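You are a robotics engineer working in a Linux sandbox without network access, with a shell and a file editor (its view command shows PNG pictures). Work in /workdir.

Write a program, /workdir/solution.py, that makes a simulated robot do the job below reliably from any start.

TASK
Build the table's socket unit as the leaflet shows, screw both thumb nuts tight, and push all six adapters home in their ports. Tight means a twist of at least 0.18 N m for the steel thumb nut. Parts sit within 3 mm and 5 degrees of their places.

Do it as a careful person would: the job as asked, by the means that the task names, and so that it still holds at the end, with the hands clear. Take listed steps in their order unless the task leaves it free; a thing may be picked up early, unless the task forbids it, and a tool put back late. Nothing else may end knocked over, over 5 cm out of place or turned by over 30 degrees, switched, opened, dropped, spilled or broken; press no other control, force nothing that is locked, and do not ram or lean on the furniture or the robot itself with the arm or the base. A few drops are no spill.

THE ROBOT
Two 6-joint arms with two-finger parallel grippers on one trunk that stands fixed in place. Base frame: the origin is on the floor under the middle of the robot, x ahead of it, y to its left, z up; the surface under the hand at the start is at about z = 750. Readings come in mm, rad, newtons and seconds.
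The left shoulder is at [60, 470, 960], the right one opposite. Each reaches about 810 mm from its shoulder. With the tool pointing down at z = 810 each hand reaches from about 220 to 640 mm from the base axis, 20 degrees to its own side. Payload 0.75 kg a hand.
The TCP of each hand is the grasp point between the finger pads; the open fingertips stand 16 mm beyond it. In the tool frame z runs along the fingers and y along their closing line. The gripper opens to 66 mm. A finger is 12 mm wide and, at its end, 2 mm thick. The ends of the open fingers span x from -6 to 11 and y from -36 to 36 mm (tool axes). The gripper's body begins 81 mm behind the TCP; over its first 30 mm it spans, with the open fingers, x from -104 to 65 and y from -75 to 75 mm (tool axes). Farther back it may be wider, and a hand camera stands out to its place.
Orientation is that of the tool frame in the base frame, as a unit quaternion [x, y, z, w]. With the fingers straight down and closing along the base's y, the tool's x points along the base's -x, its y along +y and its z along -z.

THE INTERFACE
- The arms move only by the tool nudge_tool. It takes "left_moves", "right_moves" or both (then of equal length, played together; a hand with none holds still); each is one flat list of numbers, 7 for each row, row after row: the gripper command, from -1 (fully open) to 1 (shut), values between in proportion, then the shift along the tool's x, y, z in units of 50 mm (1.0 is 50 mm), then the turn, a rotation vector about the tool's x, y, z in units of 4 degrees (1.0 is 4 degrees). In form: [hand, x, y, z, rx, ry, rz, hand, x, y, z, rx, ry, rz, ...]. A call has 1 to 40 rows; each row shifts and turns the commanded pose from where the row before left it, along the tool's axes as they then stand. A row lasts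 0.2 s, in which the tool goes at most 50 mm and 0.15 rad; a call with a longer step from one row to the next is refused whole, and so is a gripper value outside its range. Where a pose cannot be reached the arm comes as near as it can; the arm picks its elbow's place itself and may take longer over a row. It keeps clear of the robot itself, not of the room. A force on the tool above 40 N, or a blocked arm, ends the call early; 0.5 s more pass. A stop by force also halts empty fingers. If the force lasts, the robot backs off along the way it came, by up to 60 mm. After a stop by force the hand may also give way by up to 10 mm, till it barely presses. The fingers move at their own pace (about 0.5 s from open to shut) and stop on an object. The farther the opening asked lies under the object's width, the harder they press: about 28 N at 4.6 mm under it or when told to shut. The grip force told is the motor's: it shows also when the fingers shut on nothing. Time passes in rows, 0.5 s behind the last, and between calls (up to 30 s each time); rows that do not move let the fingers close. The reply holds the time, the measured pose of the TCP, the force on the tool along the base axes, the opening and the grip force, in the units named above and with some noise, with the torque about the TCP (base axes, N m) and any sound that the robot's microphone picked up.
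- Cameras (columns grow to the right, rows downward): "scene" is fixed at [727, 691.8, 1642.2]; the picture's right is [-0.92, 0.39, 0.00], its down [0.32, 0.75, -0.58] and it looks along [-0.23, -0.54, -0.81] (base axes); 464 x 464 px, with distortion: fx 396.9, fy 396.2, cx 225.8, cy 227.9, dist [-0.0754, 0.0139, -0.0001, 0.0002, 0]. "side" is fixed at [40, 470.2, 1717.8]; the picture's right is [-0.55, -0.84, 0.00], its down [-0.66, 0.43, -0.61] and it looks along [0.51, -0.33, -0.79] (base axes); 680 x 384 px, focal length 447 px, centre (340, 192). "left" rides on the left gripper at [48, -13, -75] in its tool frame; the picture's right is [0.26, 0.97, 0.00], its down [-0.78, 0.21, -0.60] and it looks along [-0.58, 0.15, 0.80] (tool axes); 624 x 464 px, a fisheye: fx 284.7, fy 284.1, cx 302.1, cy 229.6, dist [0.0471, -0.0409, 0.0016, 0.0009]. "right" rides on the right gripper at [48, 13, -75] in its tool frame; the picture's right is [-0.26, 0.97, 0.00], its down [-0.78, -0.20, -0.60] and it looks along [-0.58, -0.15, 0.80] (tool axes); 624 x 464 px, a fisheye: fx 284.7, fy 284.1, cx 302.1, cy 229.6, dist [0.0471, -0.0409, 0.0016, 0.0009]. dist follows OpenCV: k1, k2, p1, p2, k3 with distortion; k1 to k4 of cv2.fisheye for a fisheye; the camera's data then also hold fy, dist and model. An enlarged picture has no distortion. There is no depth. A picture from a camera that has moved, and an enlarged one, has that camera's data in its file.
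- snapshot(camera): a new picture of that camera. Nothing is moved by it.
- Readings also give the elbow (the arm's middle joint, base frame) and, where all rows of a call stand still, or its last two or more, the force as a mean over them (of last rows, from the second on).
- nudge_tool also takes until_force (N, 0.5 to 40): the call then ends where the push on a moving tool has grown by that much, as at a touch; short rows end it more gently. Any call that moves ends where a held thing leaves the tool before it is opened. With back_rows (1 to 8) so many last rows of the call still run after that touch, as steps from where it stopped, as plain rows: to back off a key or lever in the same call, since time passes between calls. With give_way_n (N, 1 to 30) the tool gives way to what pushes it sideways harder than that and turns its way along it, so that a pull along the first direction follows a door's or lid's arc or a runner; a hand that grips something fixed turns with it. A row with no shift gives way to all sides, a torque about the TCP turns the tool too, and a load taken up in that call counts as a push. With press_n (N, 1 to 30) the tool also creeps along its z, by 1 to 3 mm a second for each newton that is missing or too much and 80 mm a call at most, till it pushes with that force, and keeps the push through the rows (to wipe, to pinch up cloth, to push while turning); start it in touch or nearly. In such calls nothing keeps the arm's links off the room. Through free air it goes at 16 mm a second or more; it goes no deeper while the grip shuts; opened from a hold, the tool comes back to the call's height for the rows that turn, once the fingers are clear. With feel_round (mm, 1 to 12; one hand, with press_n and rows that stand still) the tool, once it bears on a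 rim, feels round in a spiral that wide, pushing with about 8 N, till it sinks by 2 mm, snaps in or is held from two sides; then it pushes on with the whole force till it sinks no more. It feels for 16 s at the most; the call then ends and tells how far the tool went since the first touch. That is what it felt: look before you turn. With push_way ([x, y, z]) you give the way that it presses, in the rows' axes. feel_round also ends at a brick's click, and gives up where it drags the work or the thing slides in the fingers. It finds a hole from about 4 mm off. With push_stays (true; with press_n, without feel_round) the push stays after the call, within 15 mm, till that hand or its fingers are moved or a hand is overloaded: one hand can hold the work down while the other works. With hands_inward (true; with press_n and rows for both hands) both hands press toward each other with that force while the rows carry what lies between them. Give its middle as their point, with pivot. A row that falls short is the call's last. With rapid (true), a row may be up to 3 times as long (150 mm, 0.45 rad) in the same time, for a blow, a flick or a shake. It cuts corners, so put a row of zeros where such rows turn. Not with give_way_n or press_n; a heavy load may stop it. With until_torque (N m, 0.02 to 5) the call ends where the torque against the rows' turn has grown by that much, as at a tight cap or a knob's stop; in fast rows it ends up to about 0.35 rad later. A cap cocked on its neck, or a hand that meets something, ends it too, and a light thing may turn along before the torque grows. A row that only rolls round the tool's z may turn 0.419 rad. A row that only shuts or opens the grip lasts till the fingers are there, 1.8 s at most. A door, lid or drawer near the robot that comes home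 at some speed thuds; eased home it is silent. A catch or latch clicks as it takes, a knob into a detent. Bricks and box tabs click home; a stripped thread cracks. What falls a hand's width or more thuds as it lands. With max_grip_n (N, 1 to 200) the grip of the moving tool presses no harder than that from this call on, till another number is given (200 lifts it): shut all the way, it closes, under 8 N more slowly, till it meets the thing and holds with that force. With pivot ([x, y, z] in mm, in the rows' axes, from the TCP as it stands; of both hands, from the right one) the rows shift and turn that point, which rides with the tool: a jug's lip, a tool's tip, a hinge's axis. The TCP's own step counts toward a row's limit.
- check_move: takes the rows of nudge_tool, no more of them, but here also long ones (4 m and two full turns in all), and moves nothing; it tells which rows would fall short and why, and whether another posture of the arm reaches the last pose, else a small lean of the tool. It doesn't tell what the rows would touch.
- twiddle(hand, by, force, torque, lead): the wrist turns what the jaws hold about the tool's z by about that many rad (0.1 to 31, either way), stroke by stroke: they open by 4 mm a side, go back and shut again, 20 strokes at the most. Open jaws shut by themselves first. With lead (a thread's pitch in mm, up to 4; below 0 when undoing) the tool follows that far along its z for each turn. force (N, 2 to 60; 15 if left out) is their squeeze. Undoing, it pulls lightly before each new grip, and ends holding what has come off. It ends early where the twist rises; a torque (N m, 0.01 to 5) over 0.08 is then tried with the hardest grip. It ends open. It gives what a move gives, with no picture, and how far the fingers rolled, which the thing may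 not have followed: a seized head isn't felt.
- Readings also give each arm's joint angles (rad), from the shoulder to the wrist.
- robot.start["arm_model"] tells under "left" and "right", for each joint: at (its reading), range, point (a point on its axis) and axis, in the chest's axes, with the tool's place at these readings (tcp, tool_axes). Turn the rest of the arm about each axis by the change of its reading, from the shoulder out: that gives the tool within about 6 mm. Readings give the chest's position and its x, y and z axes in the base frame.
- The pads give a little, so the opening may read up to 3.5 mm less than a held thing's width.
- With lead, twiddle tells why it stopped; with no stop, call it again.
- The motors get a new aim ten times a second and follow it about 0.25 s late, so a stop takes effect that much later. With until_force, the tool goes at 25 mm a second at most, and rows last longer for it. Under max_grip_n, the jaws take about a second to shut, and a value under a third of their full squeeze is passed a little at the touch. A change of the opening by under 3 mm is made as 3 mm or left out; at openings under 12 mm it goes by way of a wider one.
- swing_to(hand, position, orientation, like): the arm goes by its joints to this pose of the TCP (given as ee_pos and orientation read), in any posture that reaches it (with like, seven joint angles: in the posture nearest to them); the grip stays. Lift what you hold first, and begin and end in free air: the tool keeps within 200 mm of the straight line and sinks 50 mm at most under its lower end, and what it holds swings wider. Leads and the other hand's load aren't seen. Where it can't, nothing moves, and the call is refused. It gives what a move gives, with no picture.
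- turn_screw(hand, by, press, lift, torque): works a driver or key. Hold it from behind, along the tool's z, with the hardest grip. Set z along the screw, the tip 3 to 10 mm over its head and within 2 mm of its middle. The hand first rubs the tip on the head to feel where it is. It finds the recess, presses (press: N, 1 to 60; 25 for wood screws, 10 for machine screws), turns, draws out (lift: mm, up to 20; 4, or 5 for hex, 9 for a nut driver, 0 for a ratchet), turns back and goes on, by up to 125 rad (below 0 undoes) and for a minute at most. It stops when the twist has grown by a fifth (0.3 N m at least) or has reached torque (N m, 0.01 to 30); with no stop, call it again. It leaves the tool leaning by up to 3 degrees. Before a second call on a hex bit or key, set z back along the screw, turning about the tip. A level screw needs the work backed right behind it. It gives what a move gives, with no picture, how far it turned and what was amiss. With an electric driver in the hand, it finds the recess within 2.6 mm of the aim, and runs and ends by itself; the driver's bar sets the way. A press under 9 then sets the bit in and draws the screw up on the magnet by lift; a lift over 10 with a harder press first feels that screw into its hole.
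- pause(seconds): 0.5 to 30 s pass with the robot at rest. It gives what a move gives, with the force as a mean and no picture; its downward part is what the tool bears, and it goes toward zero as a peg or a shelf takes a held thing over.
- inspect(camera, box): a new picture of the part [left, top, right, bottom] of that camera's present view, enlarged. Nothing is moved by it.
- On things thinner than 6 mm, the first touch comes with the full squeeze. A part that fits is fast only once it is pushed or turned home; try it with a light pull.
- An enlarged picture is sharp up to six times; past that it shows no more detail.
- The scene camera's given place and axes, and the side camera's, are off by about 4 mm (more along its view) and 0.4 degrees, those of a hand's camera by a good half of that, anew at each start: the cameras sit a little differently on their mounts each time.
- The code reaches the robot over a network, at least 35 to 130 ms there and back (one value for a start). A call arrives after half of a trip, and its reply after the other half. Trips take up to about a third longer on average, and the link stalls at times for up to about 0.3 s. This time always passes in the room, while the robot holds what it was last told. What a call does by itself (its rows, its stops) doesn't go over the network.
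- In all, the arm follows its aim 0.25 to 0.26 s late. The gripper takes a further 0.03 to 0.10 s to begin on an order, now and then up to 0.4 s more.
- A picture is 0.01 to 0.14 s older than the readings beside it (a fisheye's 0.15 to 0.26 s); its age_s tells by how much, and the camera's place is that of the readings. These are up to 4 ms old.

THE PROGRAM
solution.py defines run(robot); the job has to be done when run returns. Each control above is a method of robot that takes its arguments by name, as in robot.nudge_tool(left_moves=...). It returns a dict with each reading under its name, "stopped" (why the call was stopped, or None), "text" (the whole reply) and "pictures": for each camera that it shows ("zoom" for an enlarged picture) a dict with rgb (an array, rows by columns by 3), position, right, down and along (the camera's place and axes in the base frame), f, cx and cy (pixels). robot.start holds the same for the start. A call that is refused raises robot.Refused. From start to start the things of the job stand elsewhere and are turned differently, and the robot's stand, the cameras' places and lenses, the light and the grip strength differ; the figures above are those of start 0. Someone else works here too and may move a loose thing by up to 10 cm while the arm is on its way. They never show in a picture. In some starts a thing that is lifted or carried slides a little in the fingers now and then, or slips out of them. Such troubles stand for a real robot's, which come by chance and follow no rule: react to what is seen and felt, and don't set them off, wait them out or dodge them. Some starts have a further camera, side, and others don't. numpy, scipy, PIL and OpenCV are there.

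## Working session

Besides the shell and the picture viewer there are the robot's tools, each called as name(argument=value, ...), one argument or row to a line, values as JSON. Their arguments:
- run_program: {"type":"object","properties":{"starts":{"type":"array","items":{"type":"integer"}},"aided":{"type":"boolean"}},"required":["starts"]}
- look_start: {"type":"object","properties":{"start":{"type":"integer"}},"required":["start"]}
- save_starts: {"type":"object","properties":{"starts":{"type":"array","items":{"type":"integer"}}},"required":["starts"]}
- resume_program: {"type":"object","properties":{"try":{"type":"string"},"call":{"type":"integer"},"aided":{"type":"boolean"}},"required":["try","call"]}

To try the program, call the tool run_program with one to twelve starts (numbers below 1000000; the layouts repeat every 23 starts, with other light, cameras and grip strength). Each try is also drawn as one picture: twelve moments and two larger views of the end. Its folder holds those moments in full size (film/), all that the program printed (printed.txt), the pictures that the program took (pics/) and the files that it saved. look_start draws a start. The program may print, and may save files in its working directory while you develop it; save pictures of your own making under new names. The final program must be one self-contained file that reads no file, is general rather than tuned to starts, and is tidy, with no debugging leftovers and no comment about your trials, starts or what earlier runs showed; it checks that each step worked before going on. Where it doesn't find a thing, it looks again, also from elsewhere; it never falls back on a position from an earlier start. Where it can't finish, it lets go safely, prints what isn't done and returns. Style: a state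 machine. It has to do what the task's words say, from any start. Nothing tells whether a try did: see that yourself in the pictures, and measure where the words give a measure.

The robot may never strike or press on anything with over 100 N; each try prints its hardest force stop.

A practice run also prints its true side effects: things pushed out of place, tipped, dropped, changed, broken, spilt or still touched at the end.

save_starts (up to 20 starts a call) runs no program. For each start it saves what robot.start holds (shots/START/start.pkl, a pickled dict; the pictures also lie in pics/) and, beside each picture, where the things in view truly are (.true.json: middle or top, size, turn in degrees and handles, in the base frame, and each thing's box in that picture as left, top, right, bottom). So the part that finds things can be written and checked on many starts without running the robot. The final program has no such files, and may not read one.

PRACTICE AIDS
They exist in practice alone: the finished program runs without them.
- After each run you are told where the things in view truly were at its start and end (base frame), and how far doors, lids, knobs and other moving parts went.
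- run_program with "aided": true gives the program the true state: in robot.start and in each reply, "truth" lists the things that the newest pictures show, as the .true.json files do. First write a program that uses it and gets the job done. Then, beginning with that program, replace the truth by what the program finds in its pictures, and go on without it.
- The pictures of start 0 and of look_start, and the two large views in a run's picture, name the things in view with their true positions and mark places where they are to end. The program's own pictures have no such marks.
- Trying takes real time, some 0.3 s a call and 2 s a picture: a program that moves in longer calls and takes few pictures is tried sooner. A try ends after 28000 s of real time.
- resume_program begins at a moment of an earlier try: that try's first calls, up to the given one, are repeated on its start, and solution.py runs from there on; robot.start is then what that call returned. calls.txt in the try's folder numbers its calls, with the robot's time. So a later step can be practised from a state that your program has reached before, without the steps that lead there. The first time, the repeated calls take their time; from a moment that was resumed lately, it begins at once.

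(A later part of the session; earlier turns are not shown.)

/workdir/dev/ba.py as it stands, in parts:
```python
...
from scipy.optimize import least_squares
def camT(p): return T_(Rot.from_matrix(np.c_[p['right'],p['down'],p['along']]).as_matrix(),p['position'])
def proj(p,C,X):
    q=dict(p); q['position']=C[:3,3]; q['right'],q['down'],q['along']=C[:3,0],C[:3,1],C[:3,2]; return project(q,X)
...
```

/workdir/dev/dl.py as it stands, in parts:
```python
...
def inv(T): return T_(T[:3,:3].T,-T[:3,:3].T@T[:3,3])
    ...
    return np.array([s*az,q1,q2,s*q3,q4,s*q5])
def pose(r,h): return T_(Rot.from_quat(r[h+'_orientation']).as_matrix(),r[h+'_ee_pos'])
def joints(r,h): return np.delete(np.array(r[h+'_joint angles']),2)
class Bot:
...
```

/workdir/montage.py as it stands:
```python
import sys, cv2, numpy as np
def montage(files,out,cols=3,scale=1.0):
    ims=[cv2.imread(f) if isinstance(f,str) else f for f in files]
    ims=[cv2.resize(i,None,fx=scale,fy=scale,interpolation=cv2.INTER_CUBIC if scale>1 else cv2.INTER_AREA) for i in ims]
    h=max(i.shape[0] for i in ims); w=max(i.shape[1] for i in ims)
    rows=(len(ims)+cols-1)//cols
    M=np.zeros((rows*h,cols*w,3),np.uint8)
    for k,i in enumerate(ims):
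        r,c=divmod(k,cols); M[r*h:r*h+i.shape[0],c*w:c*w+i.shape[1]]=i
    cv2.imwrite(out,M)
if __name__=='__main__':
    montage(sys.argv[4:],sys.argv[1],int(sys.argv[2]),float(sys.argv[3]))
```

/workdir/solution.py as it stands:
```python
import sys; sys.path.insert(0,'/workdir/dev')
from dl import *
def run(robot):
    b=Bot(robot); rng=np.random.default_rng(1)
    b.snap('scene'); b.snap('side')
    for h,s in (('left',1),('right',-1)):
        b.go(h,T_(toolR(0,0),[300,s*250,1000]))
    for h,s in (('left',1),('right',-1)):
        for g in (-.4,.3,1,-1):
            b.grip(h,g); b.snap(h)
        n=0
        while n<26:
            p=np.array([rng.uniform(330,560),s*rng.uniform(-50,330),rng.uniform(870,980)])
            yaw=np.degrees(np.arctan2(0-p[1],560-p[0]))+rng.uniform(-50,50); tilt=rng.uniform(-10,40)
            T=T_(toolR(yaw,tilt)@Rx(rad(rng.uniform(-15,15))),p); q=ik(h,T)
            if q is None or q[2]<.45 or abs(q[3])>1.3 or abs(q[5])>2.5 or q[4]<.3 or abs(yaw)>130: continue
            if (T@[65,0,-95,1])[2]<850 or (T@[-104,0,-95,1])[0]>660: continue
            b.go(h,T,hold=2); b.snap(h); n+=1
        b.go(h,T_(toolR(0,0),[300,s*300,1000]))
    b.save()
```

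run_program(
  starts=[5,7,13],
)

```text
start 5: the program ran to its end; ended at 189 s after 126 calls; force stops 0; side effects: none; picture: runs/007_start5/film.png
truly, at the start (base frame, mm): switch module middle [388.0, 52.0, 772.0], turned 61.0 degrees; mains module middle [420.0, 345.0, 776.0], turned -90.0 degrees; mains module middle [510.0, 255.0, 776.0], turned -90.0 degrees; data module middle [600.0, 360.0, 776.0], turned -90.0 degrees; video module middle [404.0, -40.0, 771.0], turned -166.0 degrees; network module middle [724.0, 264.0, 771.0], turned -38.0 degrees; audio module middle [600.0, 305.0, 776.0], turned -90.0 degrees; socket hood middle [618.0, 0.0, 760.0], turned -89.0 degrees; charger middle [562.0, -176.0, 771.0], turned -179.0 degrees; charger middle [401.0, -145.0, 761.0], turned -161.0 degrees; memory stick middle [505.0, -262.0, 790.0], turned -95.0 degrees; video receiver middle [552.0, -356.0, 795.0], turned -95.0 degrees; network adapter middle [602.0, -360.0, 788.0], turned -95.0 degrees; audio receiver middle [560.0, -266.0, 786.0], turned -95.0 degrees; steel thumb nut middle [392.0, -253.0, 766.0], turned -109.0 degrees; steel thumb nut middle [418.0, -340.0, 766.0], turned -95.0 degrees
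truly, at the end (base frame, mm): switch module middle [388.0, 52.0, 772.0], turned 61.0 degrees; mains module middle [420.0, 345.0, 776.0], turned -90.0 degrees; mains module middle [510.0, 255.0, 776.0], turned -90.0 degrees; data module middle [600.0, 360.0, 776.0], turned -90.0 degrees; video module middle [404.0, -40.0, 771.0], turned -166.0 degrees; network module middle [724.0, 264.0, 771.0], turned -38.0 degrees; audio module middle [600.0, 305.0, 776.0], turned -90.0 degrees; socket hood middle [618.0, 0.0, 760.0], turned -89.0 degrees; charger middle [562.0, -176.0, 771.0], turned -179.0 degrees; charger middle [401.0, -145.0, 761.0], turned -161.0 degrees; memory stick middle [505.0, -262.0, 790.0], turned -95.0 degrees; video receiver middle [552.0, -356.0, 795.0], turned -95.0 degrees; network adapter middle [602.0, -360.0, 788.0], turned -95.0 degrees; audio receiver middle [560.0, -266.0, 786.0], turned -95.0 degrees; steel thumb nut middle [392.0, -253.0, 766.0], turned -109.0 degrees; steel thumb nut middle [418.0, -340.0, 766.0], turned -95.0 degrees

start 7: the program ran to its end; ended at 184 s after 126 calls; force stops 0; side effects: none; picture: runs/007_start7/film.png
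truly, at the start (base frame, mm): switch module middle [724.0, 253.0, 772.0], turned -34.0 degrees; mains module middle [420.0, 345.0, 776.0], turned -90.0 degrees; mains module middle [510.0, 255.0, 776.0], turned -90.0 degrees; data module middle [600.0, 360.0, 776.0], turned -90.0 degrees; video module middle [370.0, 68.0, 771.0], turned -85.0 degrees; network module middle [723.0, 390.0, 771.0], turned 54.0 degrees; audio module middle [600.0, 305.0, 776.0], turned -90.0 degrees; socket hood middle [610.0, -1.0, 760.0], turned -91.0 degrees; charger middle [579.0, -183.0, 767.0], turned -178.0 degrees; charger middle [744.0, -365.0, 761.0], turned -17.0 degrees; memory stick middle [500.0, -255.0, 790.0], turned -90.0 degrees; video receiver middle [555.0, -345.0, 795.0], turned -90.0 degrees; network adapter middle [605.0, -345.0, 788.0], turned -90.0 degrees; audio receiver middle [555.0, -255.0, 786.0], turned -90.0 degrees; steel thumb nut middle [725.0, -273.0, 758.0], turned 92.0 degrees; steel thumb nut middle [420.0, -340.0, 766.0], turned -90.0 degrees
truly, at the end (base frame, mm): switch module middle [724.0, 253.0, 772.0], turned -34.0 degrees; mains module middle [420.0, 345.0, 776.0], turned -90.0 degrees; mains module middle [510.0, 255.0, 776.0], turned -90.0 degrees; data module middle [600.0, 360.0, 776.0], turned -90.0 degrees; video module middle [370.0, 68.0, 771.0], turned -85.0 degrees; network module middle [723.0, 390.0, 771.0], turned 54.0 degrees; audio module middle [600.0, 305.0, 776.0], turned -90.0 degrees; socket hood middle [610.0, -1.0, 760.0], turned -91.0 degrees; charger middle [579.0, -183.0, 767.0], turned -178.0 degrees; charger middle [744.0, -365.0, 761.0], turned -17.0 degrees; memory stick middle [500.0, -255.0, 790.0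], turned -90.0 degrees; video receiver middle [555.0, -345.0, 795.0], turned -90.0 degrees; network adapter middle [605.0, -345.0, 788.0], turned -90.0 degrees; audio receiver middle [555.0, -255.0, 786.0], turned -90.0 degrees; steel thumb nut middle [725.0, -273.0, 758.0], turned 92.0 degrees; steel thumb nut middle [420.0, -340.0, 766.0], turned -90.0 degrees

start 13: the program ran to its end; ended at 183 s after 126 calls; force stops 0; side effects: none; picture: runs/007_start13/film.png
truly, at the start (base frame, mm): switch module middle [603.0, 430.0, 772.0], turned -97.0 degrees; mains module middle [420.0, 345.0, 776.0], turned -90.0 degrees; mains module middle [510.0, 255.0, 776.0], turned -90.0 degrees; data module middle [600.0, 360.0, 776.0], turned -90.0 degrees; video module middle [474.0, 421.0, 771.0], turned -149.0 degrees; network module middle [773.0, 333.0, 771.0], turned -48.0 degrees; audio module middle [600.0, 305.0, 776.0], turned -90.0 degrees; socket hood middle [608.0, 5.0, 760.0], turned -89.0 degrees; charger middle [721.0, -308.0, 761.0], turned -77.0 degrees; charger middle [391.0, -385.0, 769.0], turned 59.0 degrees; memory stick middle [500.0, -255.0, 790.0], turned -90.0 degrees; video receiver middle [555.0, -345.0, 795.0], turned -90.0 degrees; network adapter middle [605.0, -345.0, 788.0], turned -90.0 degrees; audio receiver middle [555.0, -255.0, 786.0], turned -90.0 degrees; steel thumb nut middle [448.0, -289.0, 766.0], turned -124.0 degrees; steel thumb nut middle [420.0, -340.0, 766.0], turned -90.0 degrees
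truly, at the end (base frame, mm): switch module middle [603.0, 430.0, 772.0], turned -97.0 degrees; mains module middle [420.0, 345.0, 776.0], turned -90.0 degrees; mains module middle [510.0, 255.0, 776.0], turned -90.0 degrees; data module middle [600.0, 360.0, 776.0], turned -90.0 degrees; video module middle [474.0, 421.0, 771.0], turned -149.0 degrees; network module middle [773.0, 333.0, 771.0], turned -48.0 degrees; audio module middle [600.0, 305.0, 776.0], turned -90.0 degrees; socket hood middle [608.0, 5.0, 760.0], turned -89.0 degrees; charger middle [721.0, -308.0, 761.0], turned -77.0 degrees; charger middle [391.0, -385.0, 769.0], turned 59.0 degrees; memory stick middle [500.0, -255.0, 790.0], turned -90.0 degrees; video receiver middle [555.0, -345.0, 795.0], turned -90.0 degrees; network adapter middle [605.0, -345.0, 788.0], turned -90.0 degrees; audio receiver middle [555.0, -255.0, 786.0], turned -90.0 degrees; steel thumb nut middle [448.0, -289.0, 766.0], turned -124.0 degrees; steel thumb nut middle [420.0, -340.0, 766.0], turned -90.0 degrees
```

```bash
cd /workdir; python3 - <<'E'
import sys; sys.path.insert(0,'dev')
from ba import *
from montage import montage
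d=pickle.load(open('runs/007_start5/data.pkl','rb'))
ims=[]
for i in (5,2,3,4):
    c,p,r=d['pics'][i]; print(i,c,r['left_width'], inv(pose(r,'left'))@camT(p) if i==5 else '')
    im=(255*(p['rgb'][:,:,::-1]/255.)**.55).astype(np.uint8); im=cv2.resize(im,None,fx=1.25,fy=1.25,interpolation=cv2.INTER_CUBIC); ims.append(im)
montage(ims,'v/m.png',2,1)
E
```

```text
5 left 65.8 [[  0.257  -0.775  -0.577  47.626]
 [  0.967   0.207   0.152 -12.695]
 [  0.002  -0.597   0.802 -75.116]
 [  0.      0.      0.      1.   ]]
2 left 46.0 
3 left 22.9 
4 left 0.0 
```

View /workdir/v/m.png

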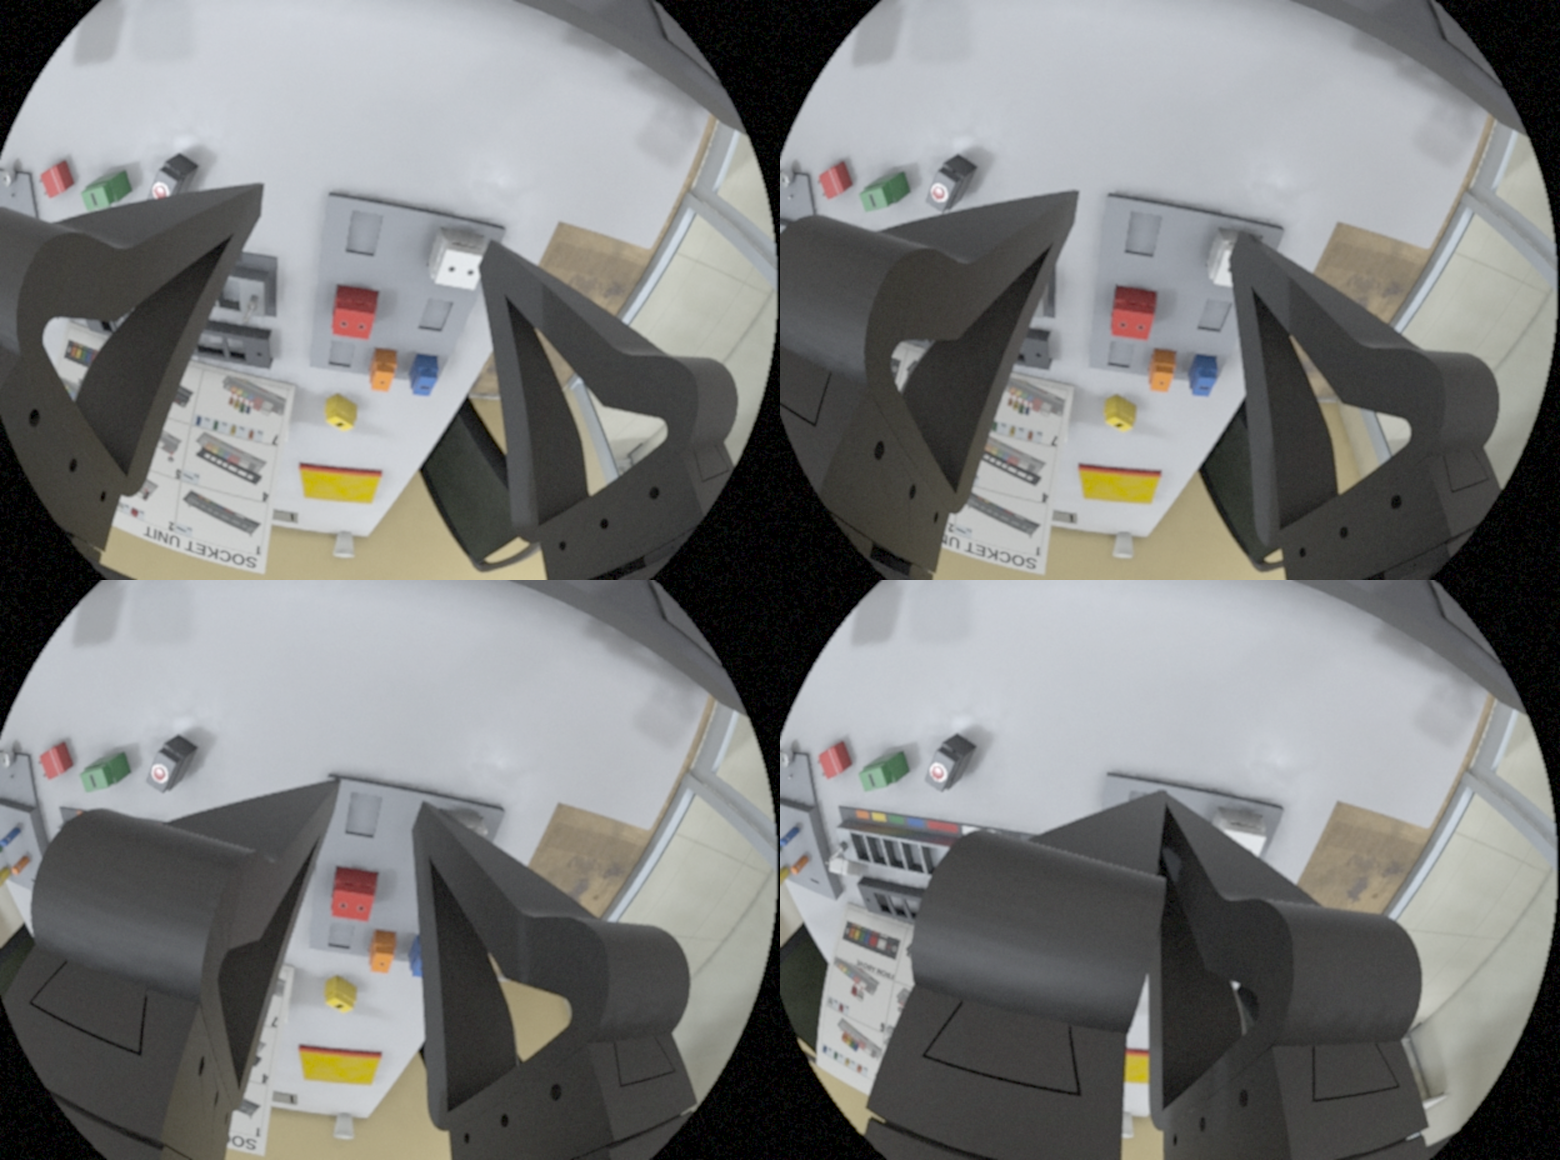

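```bash
cd /workdir; python3 - <<'E'
import sys; sys.path.insert(0,'dev')
from ba import *
d=pickle.load(open('runs/007_start5/data.pkl','rb'))
c,p,r=d['pics'][5]; C=inv(pose(r,'left'))@camT(p); W=[65.8,46,22.9,0]
obs={'tip+':([(263,183),(298,191),(340,199),(384,212)],[(489,240),(460,231),(424,222),(388,212)]),
'tip-':([(262,213),(295,222),(333,231)],[(481,268),(452,260),(413,250)]),
'apex':([(231,235),(270,247),(318,262)],[(506,293),(473,287),(430,276)]),
'holeb':([(128,475),(177,492),(240,510)],[(537,527),(501,532),(446,533),(385,527)]),
'neck':([(125,250),(185,265)],[(622,353),(584,354),(522,336),(446,322)]),
'bulge':([(22,300),(88,345)],[(697,385),(665,385),(607,380),(512,380)]),
'bulgeout':([],[(736,400),(718,400),(688,405),(640,400)]),
'backout':([],[(588,497),(558,503),(517,480)]),
}
for k,(a,b) in obs.items():
    def f(X): return np.concatenate([(proj(p,C,X*[1,s,1]+[0,s*w/2,0])[0]-((np.array(u)+.5)/1.25-.5)) for s,l in((-1,a),(1,b)) for w,u in zip(W,l)])
    r_=least_squares(f,[10,5,-20.]); print(k,r_.x.round(1),np.abs(r_.fun).max().round(1))
c,p,r=d['pics'][-1]; print(inv(pose(r,'right'))@camT(p))
# side view of the left hand by the right camera
d=pickle.load(open('runs/006_start0/data.pkl','rb')); from montage import montage
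ims=[]
for i,box in((1,(230,200,450,430)),(0,(150,260,470,624)),(2,(200,260,600,624))):
    im=(255*(d['pics'][i][1]['rgb'][box[1]:box[3],box[0]:box[2],::-1]/110.).clip(0,1)**.7).astype(np.uint8); s=3 if i==1 else 1.8
    ims.append(cv2.resize(im,None,fx=s,fy=s,interpolation=cv2.INTER_CUBIC))
montage(ims,'v/m.png',3,1)
E
```

```text
tip+ [ 6.7  1.3 19.2] 4.3
tip- [-2.9  1.6 18.3] 3.5
apex [-1.1  4.2  1. ] 6.0
holeb [-20.    8.5 -56.7] 7.9
neck [ 18.7   6.7 -39.5] 11.6
bulge [ 26.1   7.3 -56.8] 26.2
bulgeout [ 27.2  23.1 -57.4] 2.5
backout [-16.6  23.8 -50.2] 12.6
[[ -0.256  -0.777  -0.576  47.35 ]
 [  0.967  -0.204  -0.155  13.008]
 [  0.003  -0.596   0.803 -74.715]
 [  0.      0.      0.      1.   ]]
```

View /workdir/v/m.png

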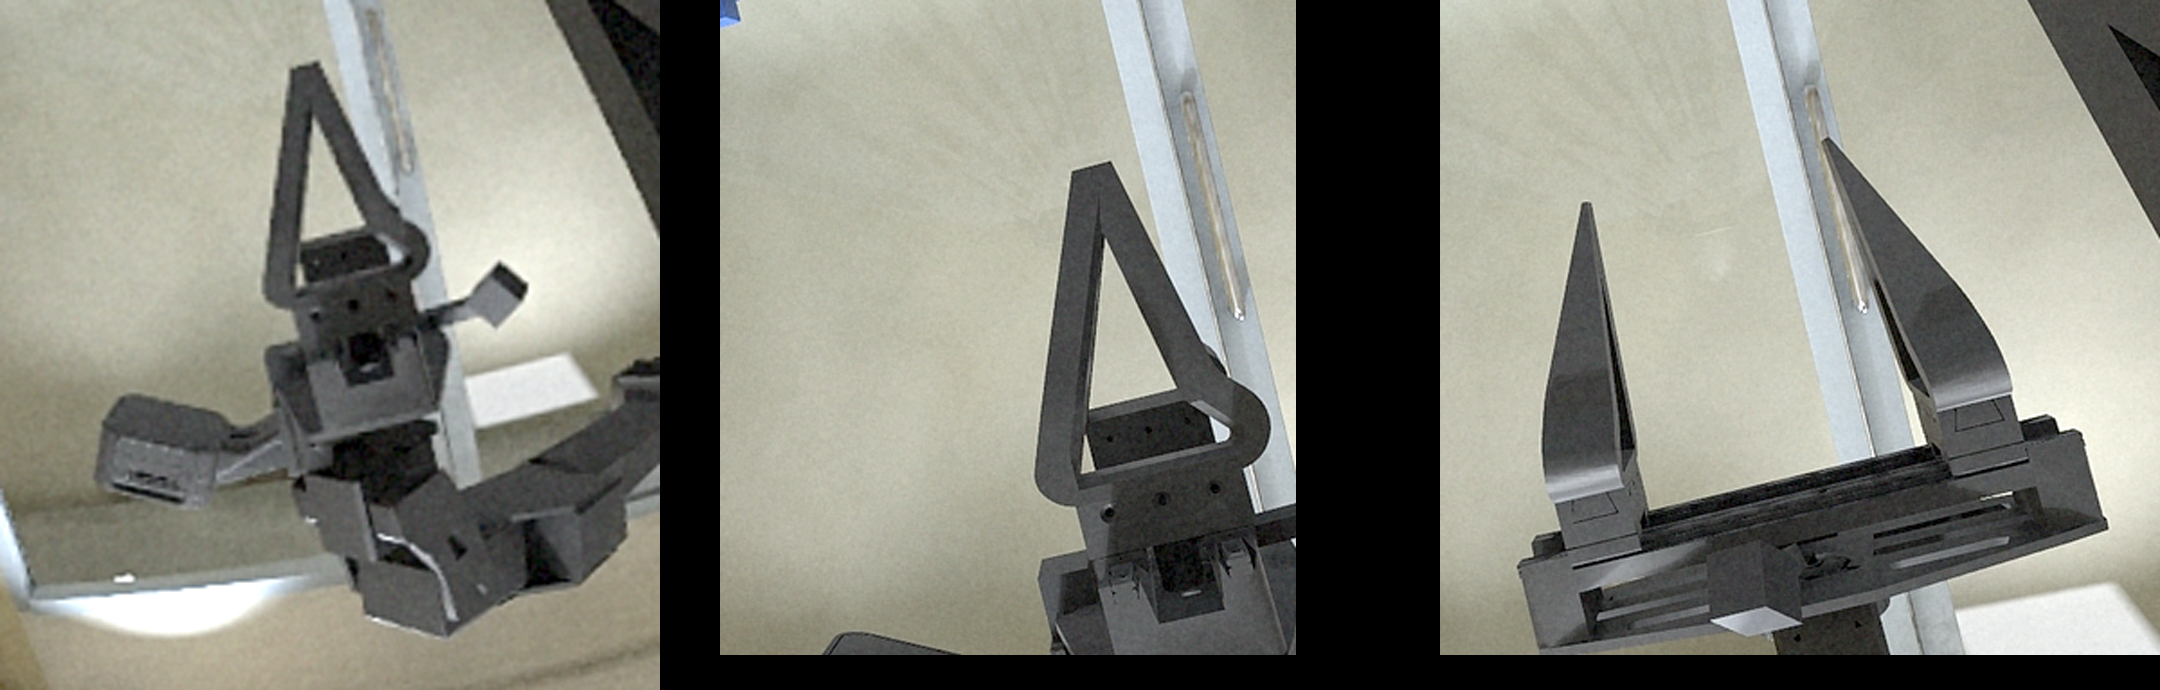

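```bash
mkdir -p /workdir/src; cd /workdir
cat > src/10_geometry.py <<'E'
# ---------------------------------------------------------------- geometry

X, Y, Z = np.eye(3)
rad = np.radians


def rot(vector):
    return cv2.Rodrigues(np.asarray(vector, float))[0]


def rotvec(matrix):
    return Rotation.from_matrix(matrix[:3, :3]).as_rotvec()


def frame(rotation=None, origin=(0, 0, 0)):
    pose = np.eye(4)
    if rotation is not None:
        pose[:3, :3] = rotation
    pose[:3, 3] = origin
    return pose


def shift(x=0.0, y=0.0, z=0.0):
    return frame(None, (x, y, z))


def turn(axis, angle):
    return frame(rot(np.asarray(axis) * angle))


def inverse(pose):
    return frame(pose[:3, :3].T, -pose[:3, :3].T @ pose[:3, 3])


def apply(pose, points):
    return np.asarray(points, float) @ pose[:3, :3].T + pose[:3, 3]


def moved(pose, step):
    """The pose carried along a step given in the outer axes."""
    return shift(*step) @ pose


def unit(vector):
    return vector / (np.linalg.norm(vector, axis=-1, keepdims=True) + 1e-12)


def norm(vector):
    return float(np.linalg.norm(vector))


def wrap(angle):
    return (angle + np.pi) % (2 * np.pi) - np.pi


def heading(vector):
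    return np.arctan2(vector[1], vector[0])


def angle_between(a, b):
    return float(np.arccos(np.clip(unit(a) @ unit(b), -1, 1)))


def small_move(twist):
    """The pose change for six numbers: a rotation vector, then a shift."""
    return frame(rot(twist[:3]), twist[3:])


def twist_of(pose):
    return np.r_[rotvec(pose), pose[:3, 3]]


def adjoint(pose):
    """Carries twists from the pose's own axes into the outer ones."""
    rotation, (x, y, z) = pose[:3, :3], pose[:3, 3]
    out = np.zeros((6, 6))
    out[:3, :3] = out[3:, 3:] = rotation
    out[3:, :3] = np.array([[0, -z, y], [z, 0, -x], [-y, x, 0]]) @ rotation
    return out


def spread(pose, degrees, mm):
    """Covariance, in the outer axes, of an error about and along a pose's own axes."""
    columns = adjoint(pose) * np.r_[rad(degrees) * np.ones(3), mm * np.ones(3)]
    return columns @ columns.T


def carried(pose, covariance):
    columns = adjoint(pose)
    return columns @ covariance @ columns.T


def between(a, b, part):
    """The pose that lies this part of the way from a to b."""
    step = inverse(a) @ b
    return a @ frame(rot(rotvec(step) * part), step[:3, 3] * part)


def box_corners(low, high):
    return np.array(list(itertools.product(*zip(low, high))), float)


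def hull_planes(points, margin=0.0):
    """Rows (normal, offset) of the convex hull; inside, normal . x + offset < 0."""
    planes = np.unique(np.round(ConvexHull(points).equations, 5), axis=0)
    planes[:, 3] -= margin
    return planes


def box_planes(low, high):
    return np.r_[np.c_[-np.eye(3), low], np.c_[np.eye(3), -np.asarray(high, float)]]


def planes_in(pose, planes):
    return planes @ inverse(pose)
E
cat > src/00_head.py <<'E'
"""Builds the table socket unit."""
import itertools
from collections import namedtuple

import cv2
import numpy as np
from scipy.optimize import least_squares
from scipy.spatial import ConvexHull
from scipy.spatial.transform import Rotation
E
cat > src/20_shapes.py <<'E'
# ---------------------------------------------------------------- shapes of the things

HUES = {"red": 358, "orange": 24, "yellow": 48, "green": 128, "blue": 218}
TINTS = ["any", "dark", "light", *HUES]


class Shape:
    """A thing as the cameras see it: points along its edges, and the solids that hide them."""

    def __init__(self, spacing):
        self.spacing = spacing
        self.solids = []
        self.boxes = []
        self._rows = []

    def _add(self, point, along, face_a, face_b, radius, flat, tint):
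        self._rows.append(np.r_[point, unit(along), face_a, face_b, radius, flat, TINTS.index(tint)])

    def edge(self, a, b, face_a, face_b, tint="any", radius=0.0, flat=False, trim=0.0):
        """An edge between two faces. A flat one is the border of a mark: face_b points out of it."""
        a, b = np.array(a, float), np.array(b, float)
        a, b = a + trim * unit(b - a), b - trim * unit(b - a)
        count = max(2, round(norm(b - a) / self.spacing))
        for k in range(count):
            self._add(a + (b - a) * (k + 0.5) / count, b - a, face_a, face_b, radius, flat, tint)

    def mark(self, x, y, half_x, half_y, z, tint="any", trim=0.3):
        """A rectangle on a face that looks up."""
        for side in (-1, 1):
            self.edge((x - half_x, y + side * half_y, z), (x + half_x, y + side * half_y, z),
                      Z, side * Y, tint, flat=True, trim=trim)
            self.edge((x + side * half_x, y - half_y, z), (x + side * half_x, y + half_y, z),
                      Z, side * X, tint, flat=True, trim=trim)

    def ring(self, x, y, z, radius, tint="any", count=12, face=Z, flat=True):
        for angle in np.arange(count) * 2 * np.pi / count:
            out = np.array([np.cos(angle), np.sin(angle), 0])
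            self._add(np.array([x, y, z]) + radius * out, np.cross(Z, out), face, out, 0, flat, tint)

    def rod(self, x, y, z0, z1, radius, tint="any", solid=True):
        """The two outlines of an upright cylinder."""
        for side in (-1, 1):
            self.edge((x, y, z0), (x, y, z1), 0 * Z, 0 * Z, tint, radius=side * radius)
        if solid:
            self.solid((x - 0.7 * radius, y - 0.7 * radius, z0), (x + 0.7 * radius, y + 0.7 * radius, z1))

    def solid(self, low, high):
        self.solids.append(box_planes(np.add(low, 0.05), np.subtract(high, 0.05)))

    def block(self, low, high, tint="any", radius=0.0, foot=True):
        """A box whose edges are rounded by radius."""
        limits = np.array([np.add(low, radius), np.subtract(high, radius)], float)
        for along in range(3):
            first, second = (along + 1) % 3, (along + 2) % 3
            for i, j in itertools.product((0, 1), repeat=2):
                face_a, face_b = np.eye(3)[first] * (2 * i - 1), np.eye(3)[second] * (2 * j - 1)
                if foot or min(face_a[2], face_b[2]) >= 0:
                    ends = limits.copy()
                    ends[:, first], ends[:, second] = limits[i, first], limits[j, second]
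                    self.edge(ends[0], ends[1], face_a, face_b, tint, radius, trim=0.5)
        self.solid(np.add(low, 0.45 * radius), np.subtract(high, 0.45 * radius))
        self.boxes.append((np.array(low, float), np.array(high, float)))

    def done(self):
        rows = np.array(self._rows)
        self.points, self.along = rows[:, 0:3], rows[:, 3:6]
        self.face_a, self.face_b = rows[:, 6:9], rows[:, 9:12]
        self.radius, self.flat, self.tint = rows[:, 12], rows[:, 13] > 0, rows[:, 14].astype(int)
        return self

    def seen_from(self, eye):
        """The edges that face an eye: points, their ways, outward ways, tints, and which are creases."""
        view = unit(eye - self.points)
        a, b = (self.face_a * view).sum(1), (self.face_b * view).sum(1)
        rod = ~self.face_a.any(1)
        crease = (a > 0) & (b > 0) & ~self.flat
        keep = np.where(self.flat, a > 0.12, np.maximum(a, b) > 0.03) | rod
        keep &= ~(crease & (self.radius > 1.0))
        out = unit(np.cross(self.along, view))
        lean = np.where(self.flat[:, None], self.face_b, self.face_a + self.face_b)
        out *= np.where(rod, np.sign(self.radius), np.sign((out * lean).sum(1)))[:, None]
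        offset = np.where(crease[:, None], unit(lean), out)
        points = self.points + offset * np.abs(self.radius)[:, None]
        return points[keep], self.along[keep], out[keep], self.tint[keep], crease[keep]


def hidden(eye, points, solids):
    """Which points have one of the convex solids between them and the eye."""
    out = np.zeros(len(points), bool)
    for planes in solids:
        at_point = points @ planes[:, :3].T + planes[:, 3]
        slope = (planes[:, :3] @ eye + planes[:, 3]) - at_point
        crossing = -at_point / np.where(np.abs(slope) < 1e-9, 1e-9, slope)
        enter = np.where(slope < 0, crossing, 0).max(1)
        leave = np.where(slope < 0, 1, crossing).min(1)
        out |= np.maximum(enter, 0) < np.minimum(leave, 1)
    return out


# The housing's axes: origin on the table under its middle, x toward the orange bay, z up.
BAYS = {"black": -110.7, "white": -70.8, "red": -21.9, "blue": 18.0, "green": 48.9, "yellow": 79.8,
        "orange": 110.7}
MODULE_WIDTH = {colour: 45.0 if colour in ("white", "red") else 27.0 for colour in BAYS}
RIM, STUD_X, COLLAR_TOP, STUD_TOP = 25.1, 142.9, 37.5, 59.6
LABEL_Y, LABEL_Z = -38.15, 3.6


def housing_shape(bays=True):
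    shape = Shape(4.0)
    shape.block((-162.4, -44.8, 0), (162.4, 44.8, 3.3), foot=False)
    shape.block((-153.5, -26.15, 3.3), (153.5, 26.15, RIM), foot=False)
    for colour, x in BAYS.items():
        half = MODULE_WIDTH[colour] / 2
        if bays:
            shape.mark(x, 0, half + 0.7, 23.25, RIM)
        if colour != "black":
            shape.mark(x, LABEL_Y, half - 1.93, 5.1, LABEL_Z, "light" if colour == "white" else colour)
    for x in (-STUD_X, STUD_X):
        shape.rod(x, 0, RIM + 1, COLLAR_TOP, 7.0)
        shape.rod(x, 0, COLLAR_TOP + 4, STUD_TOP - 1, 3.0)
        shape.ring(x, 0, COLLAR_TOP, 7.0)
    return shape.done()


# One finger in the tool's axes, its y counted outward from half the opening.
FINGER_PIECES = [
    [(x, y, z) for xs, ys, z in (((-4.5, 5.5), (0, 2), 16), ((-20, 19), (4.5, 20), -39))
     for x in xs for y in ys],
    [(x, y, z) for xs, ys, z in (((-20, 19), (4.5, 20), -39), ((-24, 28), (5.5, 23), -50),
                                 ((-25, 29), (6, 23), -60), ((-19, 19), (7, 23), -81))
     for x in xs for y in ys]]
FINGER_SOLIDS = [hull_planes(np.array(piece) * (1, side, 1), 1.5) for side in (-1, 1) for piece in FINGER_PIECES]


def finger_solids(opening):
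    sides = (-1, -1, 1, 1)
    return [planes_in(shift(y=side * opening / 2), planes) for side, planes in zip(sides, FINGER_SOLIDS)]
E
cat > src/30_vision.py <<'E'
# ---------------------------------------------------------------- pictures and edge fitting

class Picture:
    """One picture with its lens. Colours are scaled so that the table top is about (1, 1, 1)."""

    def __init__(self, data, table_colour=None):
        self.f, self.fy = data["f"], data.get("fy", data["f"])
        self.centre = np.array([data["cx"], data["cy"]], float)
        self.lens, self.dist = data.get("model"), data.get("dist")
        axes = np.c_[data["right"], data["down"], data["along"]]
        self.told_pose = frame(Rotation.from_matrix(axes).as_matrix(), data["position"])
        self.pose = self.told_pose
        self.doubt = spread(self.pose, 0.4, 5.0)
        self.blockers = []
        rgb = np.asarray(data["rgb"], np.float32)
        self.table_colour = self._grey(rgb) if table_colour is None else table_colour
        self.rgb = cv2.GaussianBlur(rgb, (0, 0), 0.6) / self.table_colour
        self.size = np.array(rgb.shape[1::-1])

    @staticmethod
    def _grey(rgb):
        pixels = rgb[::4, ::4].reshape(-1, 3)
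        top = pixels.max(1)
        pixels = pixels[(top - pixels.min(1) < 0.22 * top) & (top > 0.55 * np.percentile(top, 97))]
        return np.median(pixels, axis=0).astype(np.float32) if len(pixels) > 50 else np.float32([140] * 3)

    def project(self, points):
        """Pixels of points given in the camera's axes."""
        xy, z = points[..., :2], points[..., 2:]
        if self.lens == "fisheye":
            radius = np.linalg.norm(xy, axis=-1, keepdims=True) + 1e-9
            angle = np.arctan2(radius, z)
            flat = xy / radius * angle * np.polyval([*self.dist[::-1], 1], angle ** 2)
        else:
            flat = xy / np.maximum(z, 1e-3)
            if self.lens:
                flat = flat * np.polyval([*self.dist[1::-1], 1], np.minimum((flat ** 2).sum(-1, keepdims=True), 1))
        return self.centre + flat * (self.f, self.fy)

    def pixels(self, points):
        return self.project(apply(inverse(self.pose), points))

    def rays(self, pixels):
        """Directions of pixels, in the room's axes."""
        flat = (np.asarray(pixels, float) - self.centre) / (self.f, self.fy)
        bent = np.linalg.norm(flat, axis=-1, keepdims=True) + 1e-9
        true = bent
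        if self.lens:
            terms = [*(self.dist[::-1] if self.lens == "fisheye" else self.dist[1::-1]), 1]
            for _ in range(8):
                true = bent / np.polyval(terms, true ** 2)
        angle = true if self.lens == "fisheye" else np.arctan(true)
        return np.concatenate([flat / bent * np.sin(angle), np.cos(angle)], -1) @ self.pose[:3, :3].T

    def on_level(self, pixels, z):
        """Where pixels meet the level z."""
        rays, eye = self.rays(pixels), self.pose[:3, 3]
        return eye + rays * (z - eye[2]) / np.minimum(rays[..., 2:], -0.02)

    def inside(self, pixels, margin=3):
        ok = ((pixels > margin) & (pixels < self.size - 1 - margin)).all(-1)
        if self.lens == "fisheye":
            ok &= np.linalg.norm(pixels - self.centre, axis=-1) < 1.07 * self.f
        return ok

    def shows(self, points, solids=()):
        """Which points of the room lie in the picture with nothing known before them."""
        local = apply(inverse(self.pose), points)
        return ((local[:, 2] > 5) & self.inside(self.project(local))
                & ~hidden(np.zeros(3), local, self.blockers) & ~hidden(self.pose[:3, 3], points, solids))

    def colours(self, pixels):
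        grid = np.asarray(pixels, np.float32)
        flat = grid.reshape(-1, grid.shape[-2], 2)
        return cv2.remap(self.rgb, flat, None, cv2.INTER_LINEAR,
                         borderMode=cv2.BORDER_REPLICATE).reshape(*grid.shape[:-1], 3)


def hue_and_depth(rgb):
    """Hue in degrees, and how deep the colour is (0 for grey)."""
    shape = rgb.shape[:-1]
    hsv = cv2.cvtColor(np.ascontiguousarray(rgb, np.float32).reshape(1, -1, 3), cv2.COLOR_RGB2HSV)[0]
    return hsv[:, 0].reshape(shape), (hsv[:, 1] * hsv[:, 2] / (hsv[:, 2] + 0.08)).reshape(shape)


def likeness(hue, depth, colour):
    """From 0 to 1: how well a hue and depth fit one of the parts' colours."""
    width = 14 if colour in ("red", "orange", "yellow") else 32
    off = np.abs((hue - HUES[colour] + 180) % 360 - 180)
    return np.clip((width - off) / (0.35 * width), 0, 1) * np.clip((depth - 0.14) / 0.14, 0, 1)


def edge_candidates(picture, pixels, normals, tints, creases, window, count=4):
    """Steps in colour along each normal: their offsets in pixels, and their strengths from 0 to 1."""
    step = 0.5 if window < 6 else 1.0
    reach = np.arange(-window - 3, window + 3.01, step)
    line = pixels[:, None] + reach[None, :, None] * normals[:, None]
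    side = normals[:, None, ::-1] * (1.3, -1.3)
    profile = (picture.colours(line - side) + picture.colours(line) + picture.colours(line + side)) / 3
    near, far = round(1 / step), round(2 / step)
    size = profile.shape[1] - 2 * far
    middle, before, after = (profile[:, k:k + size] for k in (far, 0, 2 * far))
    change = np.linalg.norm(profile[:, far + near:far + near + size] - profile[:, far - near:far - near + size], axis=2)
    contrast = change / (0.035 + 0.06 * middle.mean(2))
    strength = contrast ** 2 / (1 + contrast ** 2)
    hue, depth = hue_and_depth(profile)
    for index in np.unique(tints):
        rows, tint = tints == index, TINTS[index]
        if tint in HUES:
            like = likeness(hue[rows], depth[rows], tint)
            inner, outer = like[:, :size], like[:, 2 * far:]
            strength[rows] *= 0.02 + inner * np.where(creases[rows, None], 0.7 * outer, 1 - 0.65 * outer)
        elif tint != "any":
            rises = after[rows].sum(2) > before[rows].sum(2)
            strength[rows] *= np.where(creases[rows, None] | (rises == (tint == "dark")), 1, 0.1)
    left, mid, right = change[:, :-2], change[:, 1:-1], change[:, 2:]
    strength = np.where((mid > left) & (mid >= right), strength[:, 1:-1], 0)
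    offsets = reach[far + 1:-far - 1] + 0.5 * step * (left - right) / np.minimum(left - 2 * mid + right, -1e-6)
    best = np.argsort(-strength, axis=1)[:, :count]
    return np.take_along_axis(offsets, best, 1), np.take_along_axis(strength, best, 1)


Fit = namedtuple("Fit", "pose doubt support count evidence")
Fit.__doc__ = """A fitted pose and its covariance, the share of the edges in view that were found,
their number, and the information that the picture alone gives."""
EDGE_NOISE = 1.5


def fit_shape(picture, shape, pose, doubt, solids=(), tries=40, widest=45.0):
    """Moves a shape from a guessed pose in the room till its edges lie on the picture's.

    doubt is the covariance of the guess against the camera; solids may hide parts of the shape."""
    to_camera = inverse(picture.pose)
    first = local = to_camera @ pose
    columns = np.linalg.cholesky(carried(to_camera, doubt) + np.diag([1e-12] * 3 + [1e-8] * 3))
    blockers = picture.blockers + [planes_in(to_camera, planes) for planes in solids]
    random = np.random.default_rng(0)
    z, window = np.zeros(6), None
    for stage in range(6):
        eye = inverse(local)[:3, 3]
        points, along, out, tints, creases = shape.seen_from(eye)
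        spots = apply(local, points)
        pixels = picture.project(spots)
        keep = (spots[:, 2] > 5) & picture.inside(pixels)
        keep[keep] = ~hidden(eye, points[keep], shape.solids)
        keep[keep] = ~hidden(np.zeros(3), spots[keep], blockers)
        if keep.sum() < 8:
            return Fit(pose, doubt, 0.0, 0, np.zeros((6, 6)))
        spots, pixels, tints, creases = spots[keep], pixels[keep], tints[keep], creases[keep]
        slope = np.stack([picture.project(spots + 0.01 * axis) - pixels for axis in (X, Y, Z)], -1) / 0.01
        way, outward = (np.einsum("nij,nj->ni", slope, v[keep] @ local[:3, :3].T) for v in (along, out))
        normals = unit(way[:, ::-1] * (1, -1))
        normals *= np.where((normals * outward).sum(1) < 0, -1, 1)[:, None]
        pull = np.einsum("ni,nij->nj", normals, slope)
        plain = np.c_[np.cross(spots, pull), pull]
        rows = plain @ columns
        if window is None:
            window = float(np.clip(2.2 * np.percentile(np.linalg.norm(rows, axis=1), 70), 3.0, widest))
        offsets, strengths = edge_candidates(picture, pixels, normals, tints, creases, window)
        starts = np.zeros((1, 6))
        if window > 5 and stage < 2:
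            scale = 1.0 if stage == 0 else window / (2.2 * np.percentile(np.linalg.norm(rows, axis=1), 70))
            starts = np.r_[starts, random.normal(size=(tries, 6)) * min(scale, 1.0)]
        step, weights = settle_edges(rows, offsets, strengths, z, starts, window)
        z = z + step
        local = small_move(columns @ z) @ first
        if window <= 3.0 and stage > 0 and np.abs(rows @ step).max() < 1.0:
            break
        window = max(3.0, window / 2.5)
    information = (rows.T * weights) @ rows / EDGE_NOISE ** 2
    left = columns @ np.linalg.inv(information + np.eye(6)) @ columns.T
    back = adjoint(to_camera)
    evidence = back.T @ ((plain.T * weights) @ plain) @ back / EDGE_NOISE ** 2
    return Fit(picture.pose @ local, carried(picture.pose, left), float(weights.mean()), len(weights), evidence)


def settle_edges(rows, offsets, strengths, z, starts, window):
    """From several starts, the step that lays most edge points on candidates, and each point's weight."""
    steps = starts.copy()
    products = (rows[:, :, None] * rows[:, None, :]).reshape(len(rows), 36)
    blur = max(window / 3.5, 0.8)
    last = max(window / 12, 0.8)
    while True:
        for _ in range(4):
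            miss = offsets[None] - (steps @ rows.T)[:, :, None]
            near = strengths[None] * np.exp(-0.5 * np.minimum((miss / blur) ** 2, 30))
            total = near.sum(2)
            weights = total / (total + 0.15)
            mean_miss = (near * miss).sum(2) / (total + 1e-9)
            noise = max(EDGE_NOISE, 1.5 * blur) ** 2
            normal = (weights @ products).reshape(-1, 6, 6) / noise + np.eye(6)
            pull = (weights * mean_miss) @ rows / noise - (z + steps)
            steps = steps + np.linalg.solve(normal, pull[:, :, None])[:, :, 0]
        scores = np.log1p(np.minimum(total, 1) / 0.3).sum(1) - 1.0 * ((z + steps) ** 2).sum(1)
        order = np.argsort(-scores)
        if blur <= last:
            return steps[order[0]], np.minimum(weights[order[0]] * 1.15, 1)
        steps = steps[order[:max(3, len(order) // 3)]]
        blur = max(blur / 1.8, last)


def colour_blobs(picture, colour, least=6):
    """Patches of one of the parts' colours: (middle pixel, area, pixels) for each."""
    if not hasattr(picture, "hues"):
        picture.hues = hue_and_depth(picture.rgb)
    mask = (likeness(*picture.hues, colour) > 0.6).astype(np.uint8)
    count, labels, stats, middles = cv2.connectedComponentsWithStats(mask, connectivity=4)
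    blobs = []
    for k in range(1, count):
        left, top, width, height, area = stats[k]
        if area >= least:
            rows, cols = np.nonzero(labels[top:top + height, left:left + width] == k)
            blobs.append((middles[k], area, np.c_[cols + left, rows + top]))
    return blobs


def label_rows(picture, table_z):
    """Guesses of the housing's pose from rows of coloured patches that are spaced like its labels."""
    patches = {}
    for colour in HUES:
        spots = [picture.on_level(middle, table_z + LABEL_Z) for middle, _, _ in colour_blobs(picture, colour)]
        patches[colour] = np.array([s[:2] for s in spots if 250 < s[0] < 850 and abs(s[1]) < 500]).reshape(-1, 2)
    guesses = []
    for one, two in itertools.combinations(sorted(HUES, key=BAYS.get), 2):
        for a, b in itertools.product(patches[one], patches[two]):
            way = (b - a) / (BAYS[two] - BAYS[one])
            if not 0.75 < norm(way) < 1.3:
                continue
            misses = [np.linalg.norm(spots - (a + way * (BAYS[colour] - BAYS[one])), axis=1).min(initial=99)
                      for colour, spots in patches.items()]
            score = sum(max(0.0, 1 - miss / 9) for miss in misses)
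            if score > 2.3:
                origin = (a + b) / 2 - unit(way) * (BAYS[one] + BAYS[two]) / 2
                pose = shift(*origin, table_z) @ turn(Z, heading(way)) @ shift(y=-LABEL_Y)
                guesses.append((score, pose))
    kept = []
    for _, pose in sorted(guesses, key=lambda guess: -guess[0]):
        if all(norm(pose[:2, 3] - other[:2, 3]) > 15 for other in kept):
            kept.append(pose)
    return kept[:3]
E
cat > build.py <<'E'
import glob,sys
src='\n\n'.join(open(f).read() for f in sorted(glob.glob('/workdir/src/*.py')))
open('/workdir/dev/sol.py','w').write(src)
if 'final' in sys.argv: open('/workdir/solution.py','w').write(src)
E
cat > dev/dv.py <<'E'
import sys,pickle,time,json,glob; sys.path.insert(0,'/workdir'); sys.path.insert(0,'/workdir/dev')
from sol import *
from montage import montage
np.set_printoptions(suppress=True,linewidth=170,precision=2)
def told(r,h): return frame(Rotation.from_quat(r[h+'_orientation']).as_matrix(),r[h+'_ee_pos'])
def jq(r,h): return np.delete(np.array(r[h+'_joint angles']),2)
def handpic(c,p,r,tc=None):
    P=Picture(p,tc)
    if c in('left','right'):
        M=inverse(P.told_pose)@told(r,c); P.blockers=[planes_in(M,s) for s in finger_solids(r[c+'_width'])]
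    return P
def overlay(P,items,scale=1.0,gain=150,text=None,solids=()):
    im=cv2.resize(np.clip(P.rgb[:,:,::-1]*gain,0,255).astype(np.uint8),None,fx=scale,fy=scale,interpolation=cv2.INTER_CUBIC)
    cols=[(255,0,255),(0,255,255),(255,255,0),(0,255,0)]
    for k,(shape,pose) in enumerate(items):
        eye=(inverse(pose)@P.pose)[:3,3]; pts=shape.seen_from(eye)[0]; pts=pts[~hidden(eye,pts,shape.solids)]; W=apply(pose,pts); W=W[P.shows(W,solids)]
        for x,y in (P.pixels(W)+.5)*scale-.5: cv2.circle(im,(int(round(x*4)),int(round(y*4))),3,cols[k%4],-1,shift=2)
    if text: cv2.putText(im,text,(5,18),0,.55,(0,255,255),2)
    return im
def fp(T): return f"{T[:3,3].round(1)} r{np.degrees(rotvec(T)).round(2)}"
E
python3 build.py; cat > dev/t1.py <<'E'
from dv import *
H=housing_shape(); out={}
for s in (5,7,13):
    d=pickle.load(open(f'/workdir/runs/007_start{s}/data.pkl','rb')); ims=[]; res=[]
    for i,(c,p,r) in enumerate(d['pics']):
        P=handpic(c,p,r); t=time.time()
        G=label_rows(P,750); best=None
        for g in G:
            db=spread(g@shift(0,-38,0),[4,4,3],[8,8,12]) if c in('left','right') else spread(g,[.5,.5,2],[4,4,4])
            f=fit_shape(P,H,g,db)
            f=fit_shape(P,H,f.pose,db/9)
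            if best is None or f.support*f.count>best.support*best.count: best=f
        if best:
            res.append((i,c,r,P.told_pose,best))
            if i<2 or (s==5 and i<14): print(s,i,c,len(G),f'{best.support:.2f} {best.count}',fp(best.pose@turn(Z,np.pi/2)),f'{time.time()-t:.2f}s')
            if s==5 and 5<i<15: ims.append(overlay(P,[(H,best.pose)],text=f'{i} {best.support:.2f}'))
    print(s,'supports',np.array([x[-1].support for x in res]))
    out[s]=[(i,c,r,T,tuple(b)) for i,c,r,T,b in res]
    if s==5: montage(ims[:6],'/workdir/v/m.png',3,1)
pickle.dump(out,open('t1.pkl','wb'))
E
cd dev; python3 t1.py
```

```text
5 0 scene 3 0.96 815 [512.7  -4.1 751.7] r[-0.01 -0.2  -0.04] 0.09s
5 1 side 1 0.93 768 [516.6  -2.  747.8] r[-0.31  0.8  -0.06] 0.05s
5 4 left 2 0.88 497 [535.4  16.1 732.7] r[-0.94  2.5   3.66] 0.13s
5 7 left 1 0.93 671 [512.5   8.1 750. ] r[1.53 3.52 2.91] 0.09s
5 8 left 2 0.88 733 [529.1  12.8 746.1] r[0.45 2.92 4.09] 0.17s
5 9 left 2 0.86 693 [510.4  15.5 743.7] r[0.66 3.83 3.46] 0.16s
5 10 left 2 0.89 691 [516.9   6.3 749.7] r[-0.36  0.45  4.26] 0.18s
5 11 left 3 0.85 477 [514.5  16.4 739.5] r[0.56 3.89 2.88] 0.21s
5 12 left 2 0.89 791 [512.3   7.2 749.1] r[0.28 2.17 3.94] 0.17s
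5 supports [0.96 0.93 0.88 0.93 0.88 0.86 0.89 0.85 0.89 0.9  0.92 0.92 0.89 0.9  0.91 0.88 0.89 0.87 0.88 0.9  0.89 0.9  0.72 0.87 0.92 0.94 0.94 0.91 0.95 0.9  0.95 0.89 0.59
 0.93 0.93 0.92 0.94 0.94 0.93 0.63 0.89 0.9  0.91 0.93 0.67 0.91 0.92 0.92 0.5 ]
7 0 scene 3 0.95 807 [520.8 -10.4 748.7] r[-0.34  1.2  -0.14] 0.10s
7 1 side 1 0.90 816 [516.7  -3.2 749.4] r[ 0.17 -0.41  0.16] 0.05s
7 supports [0.95 0.9  0.93 0.94 0.94 0.79 0.95 0.92 0.92 0.95 0.91 0.94 0.93 0.83 0.95 0.97 0.94 0.94 0.94 0.94 0.83 0.93 0.94 0.79 0.95 0.91 0.94 0.92 0.95 0.94 0.91 0.96 0.88
 0.96 0.9  0.95 0.94 0.48 0.94 0.91 0.93 0.94 0.93 0.68 0.92 0.92 0.92 0.93 0.92 0.93 0.92 0.93 0.95]
13 0 scene 1 0.91 735 [511.5   6.3 748.5] r[0.07 0.14 0.02] 0.05s
13 1 side 3 0.71 700 [748.7  54.8 753.9] r[   0.05   -0.43 -178.49] 0.13s
13 supports [0.91 0.71 0.71 0.91 0.69 0.34 0.95 0.89 0.88 0.94 0.87 0.91 0.41 0.64 0.9  0.94 0.95 0.91 0.91 0.92 0.65 0.9  0.91 0.9  0.9  0.92 0.92 0.37 0.9  0.92 0.93 0.93 0.96
 0.95 0.92 0.95 0.9  0.42 0.91 0.95 0.95 0.94 0.94 0.92 0.94 0.95 0.94 0.94 0.92 0.91 0.92 0.93 0.93 0.92 0.94 0.48]
```

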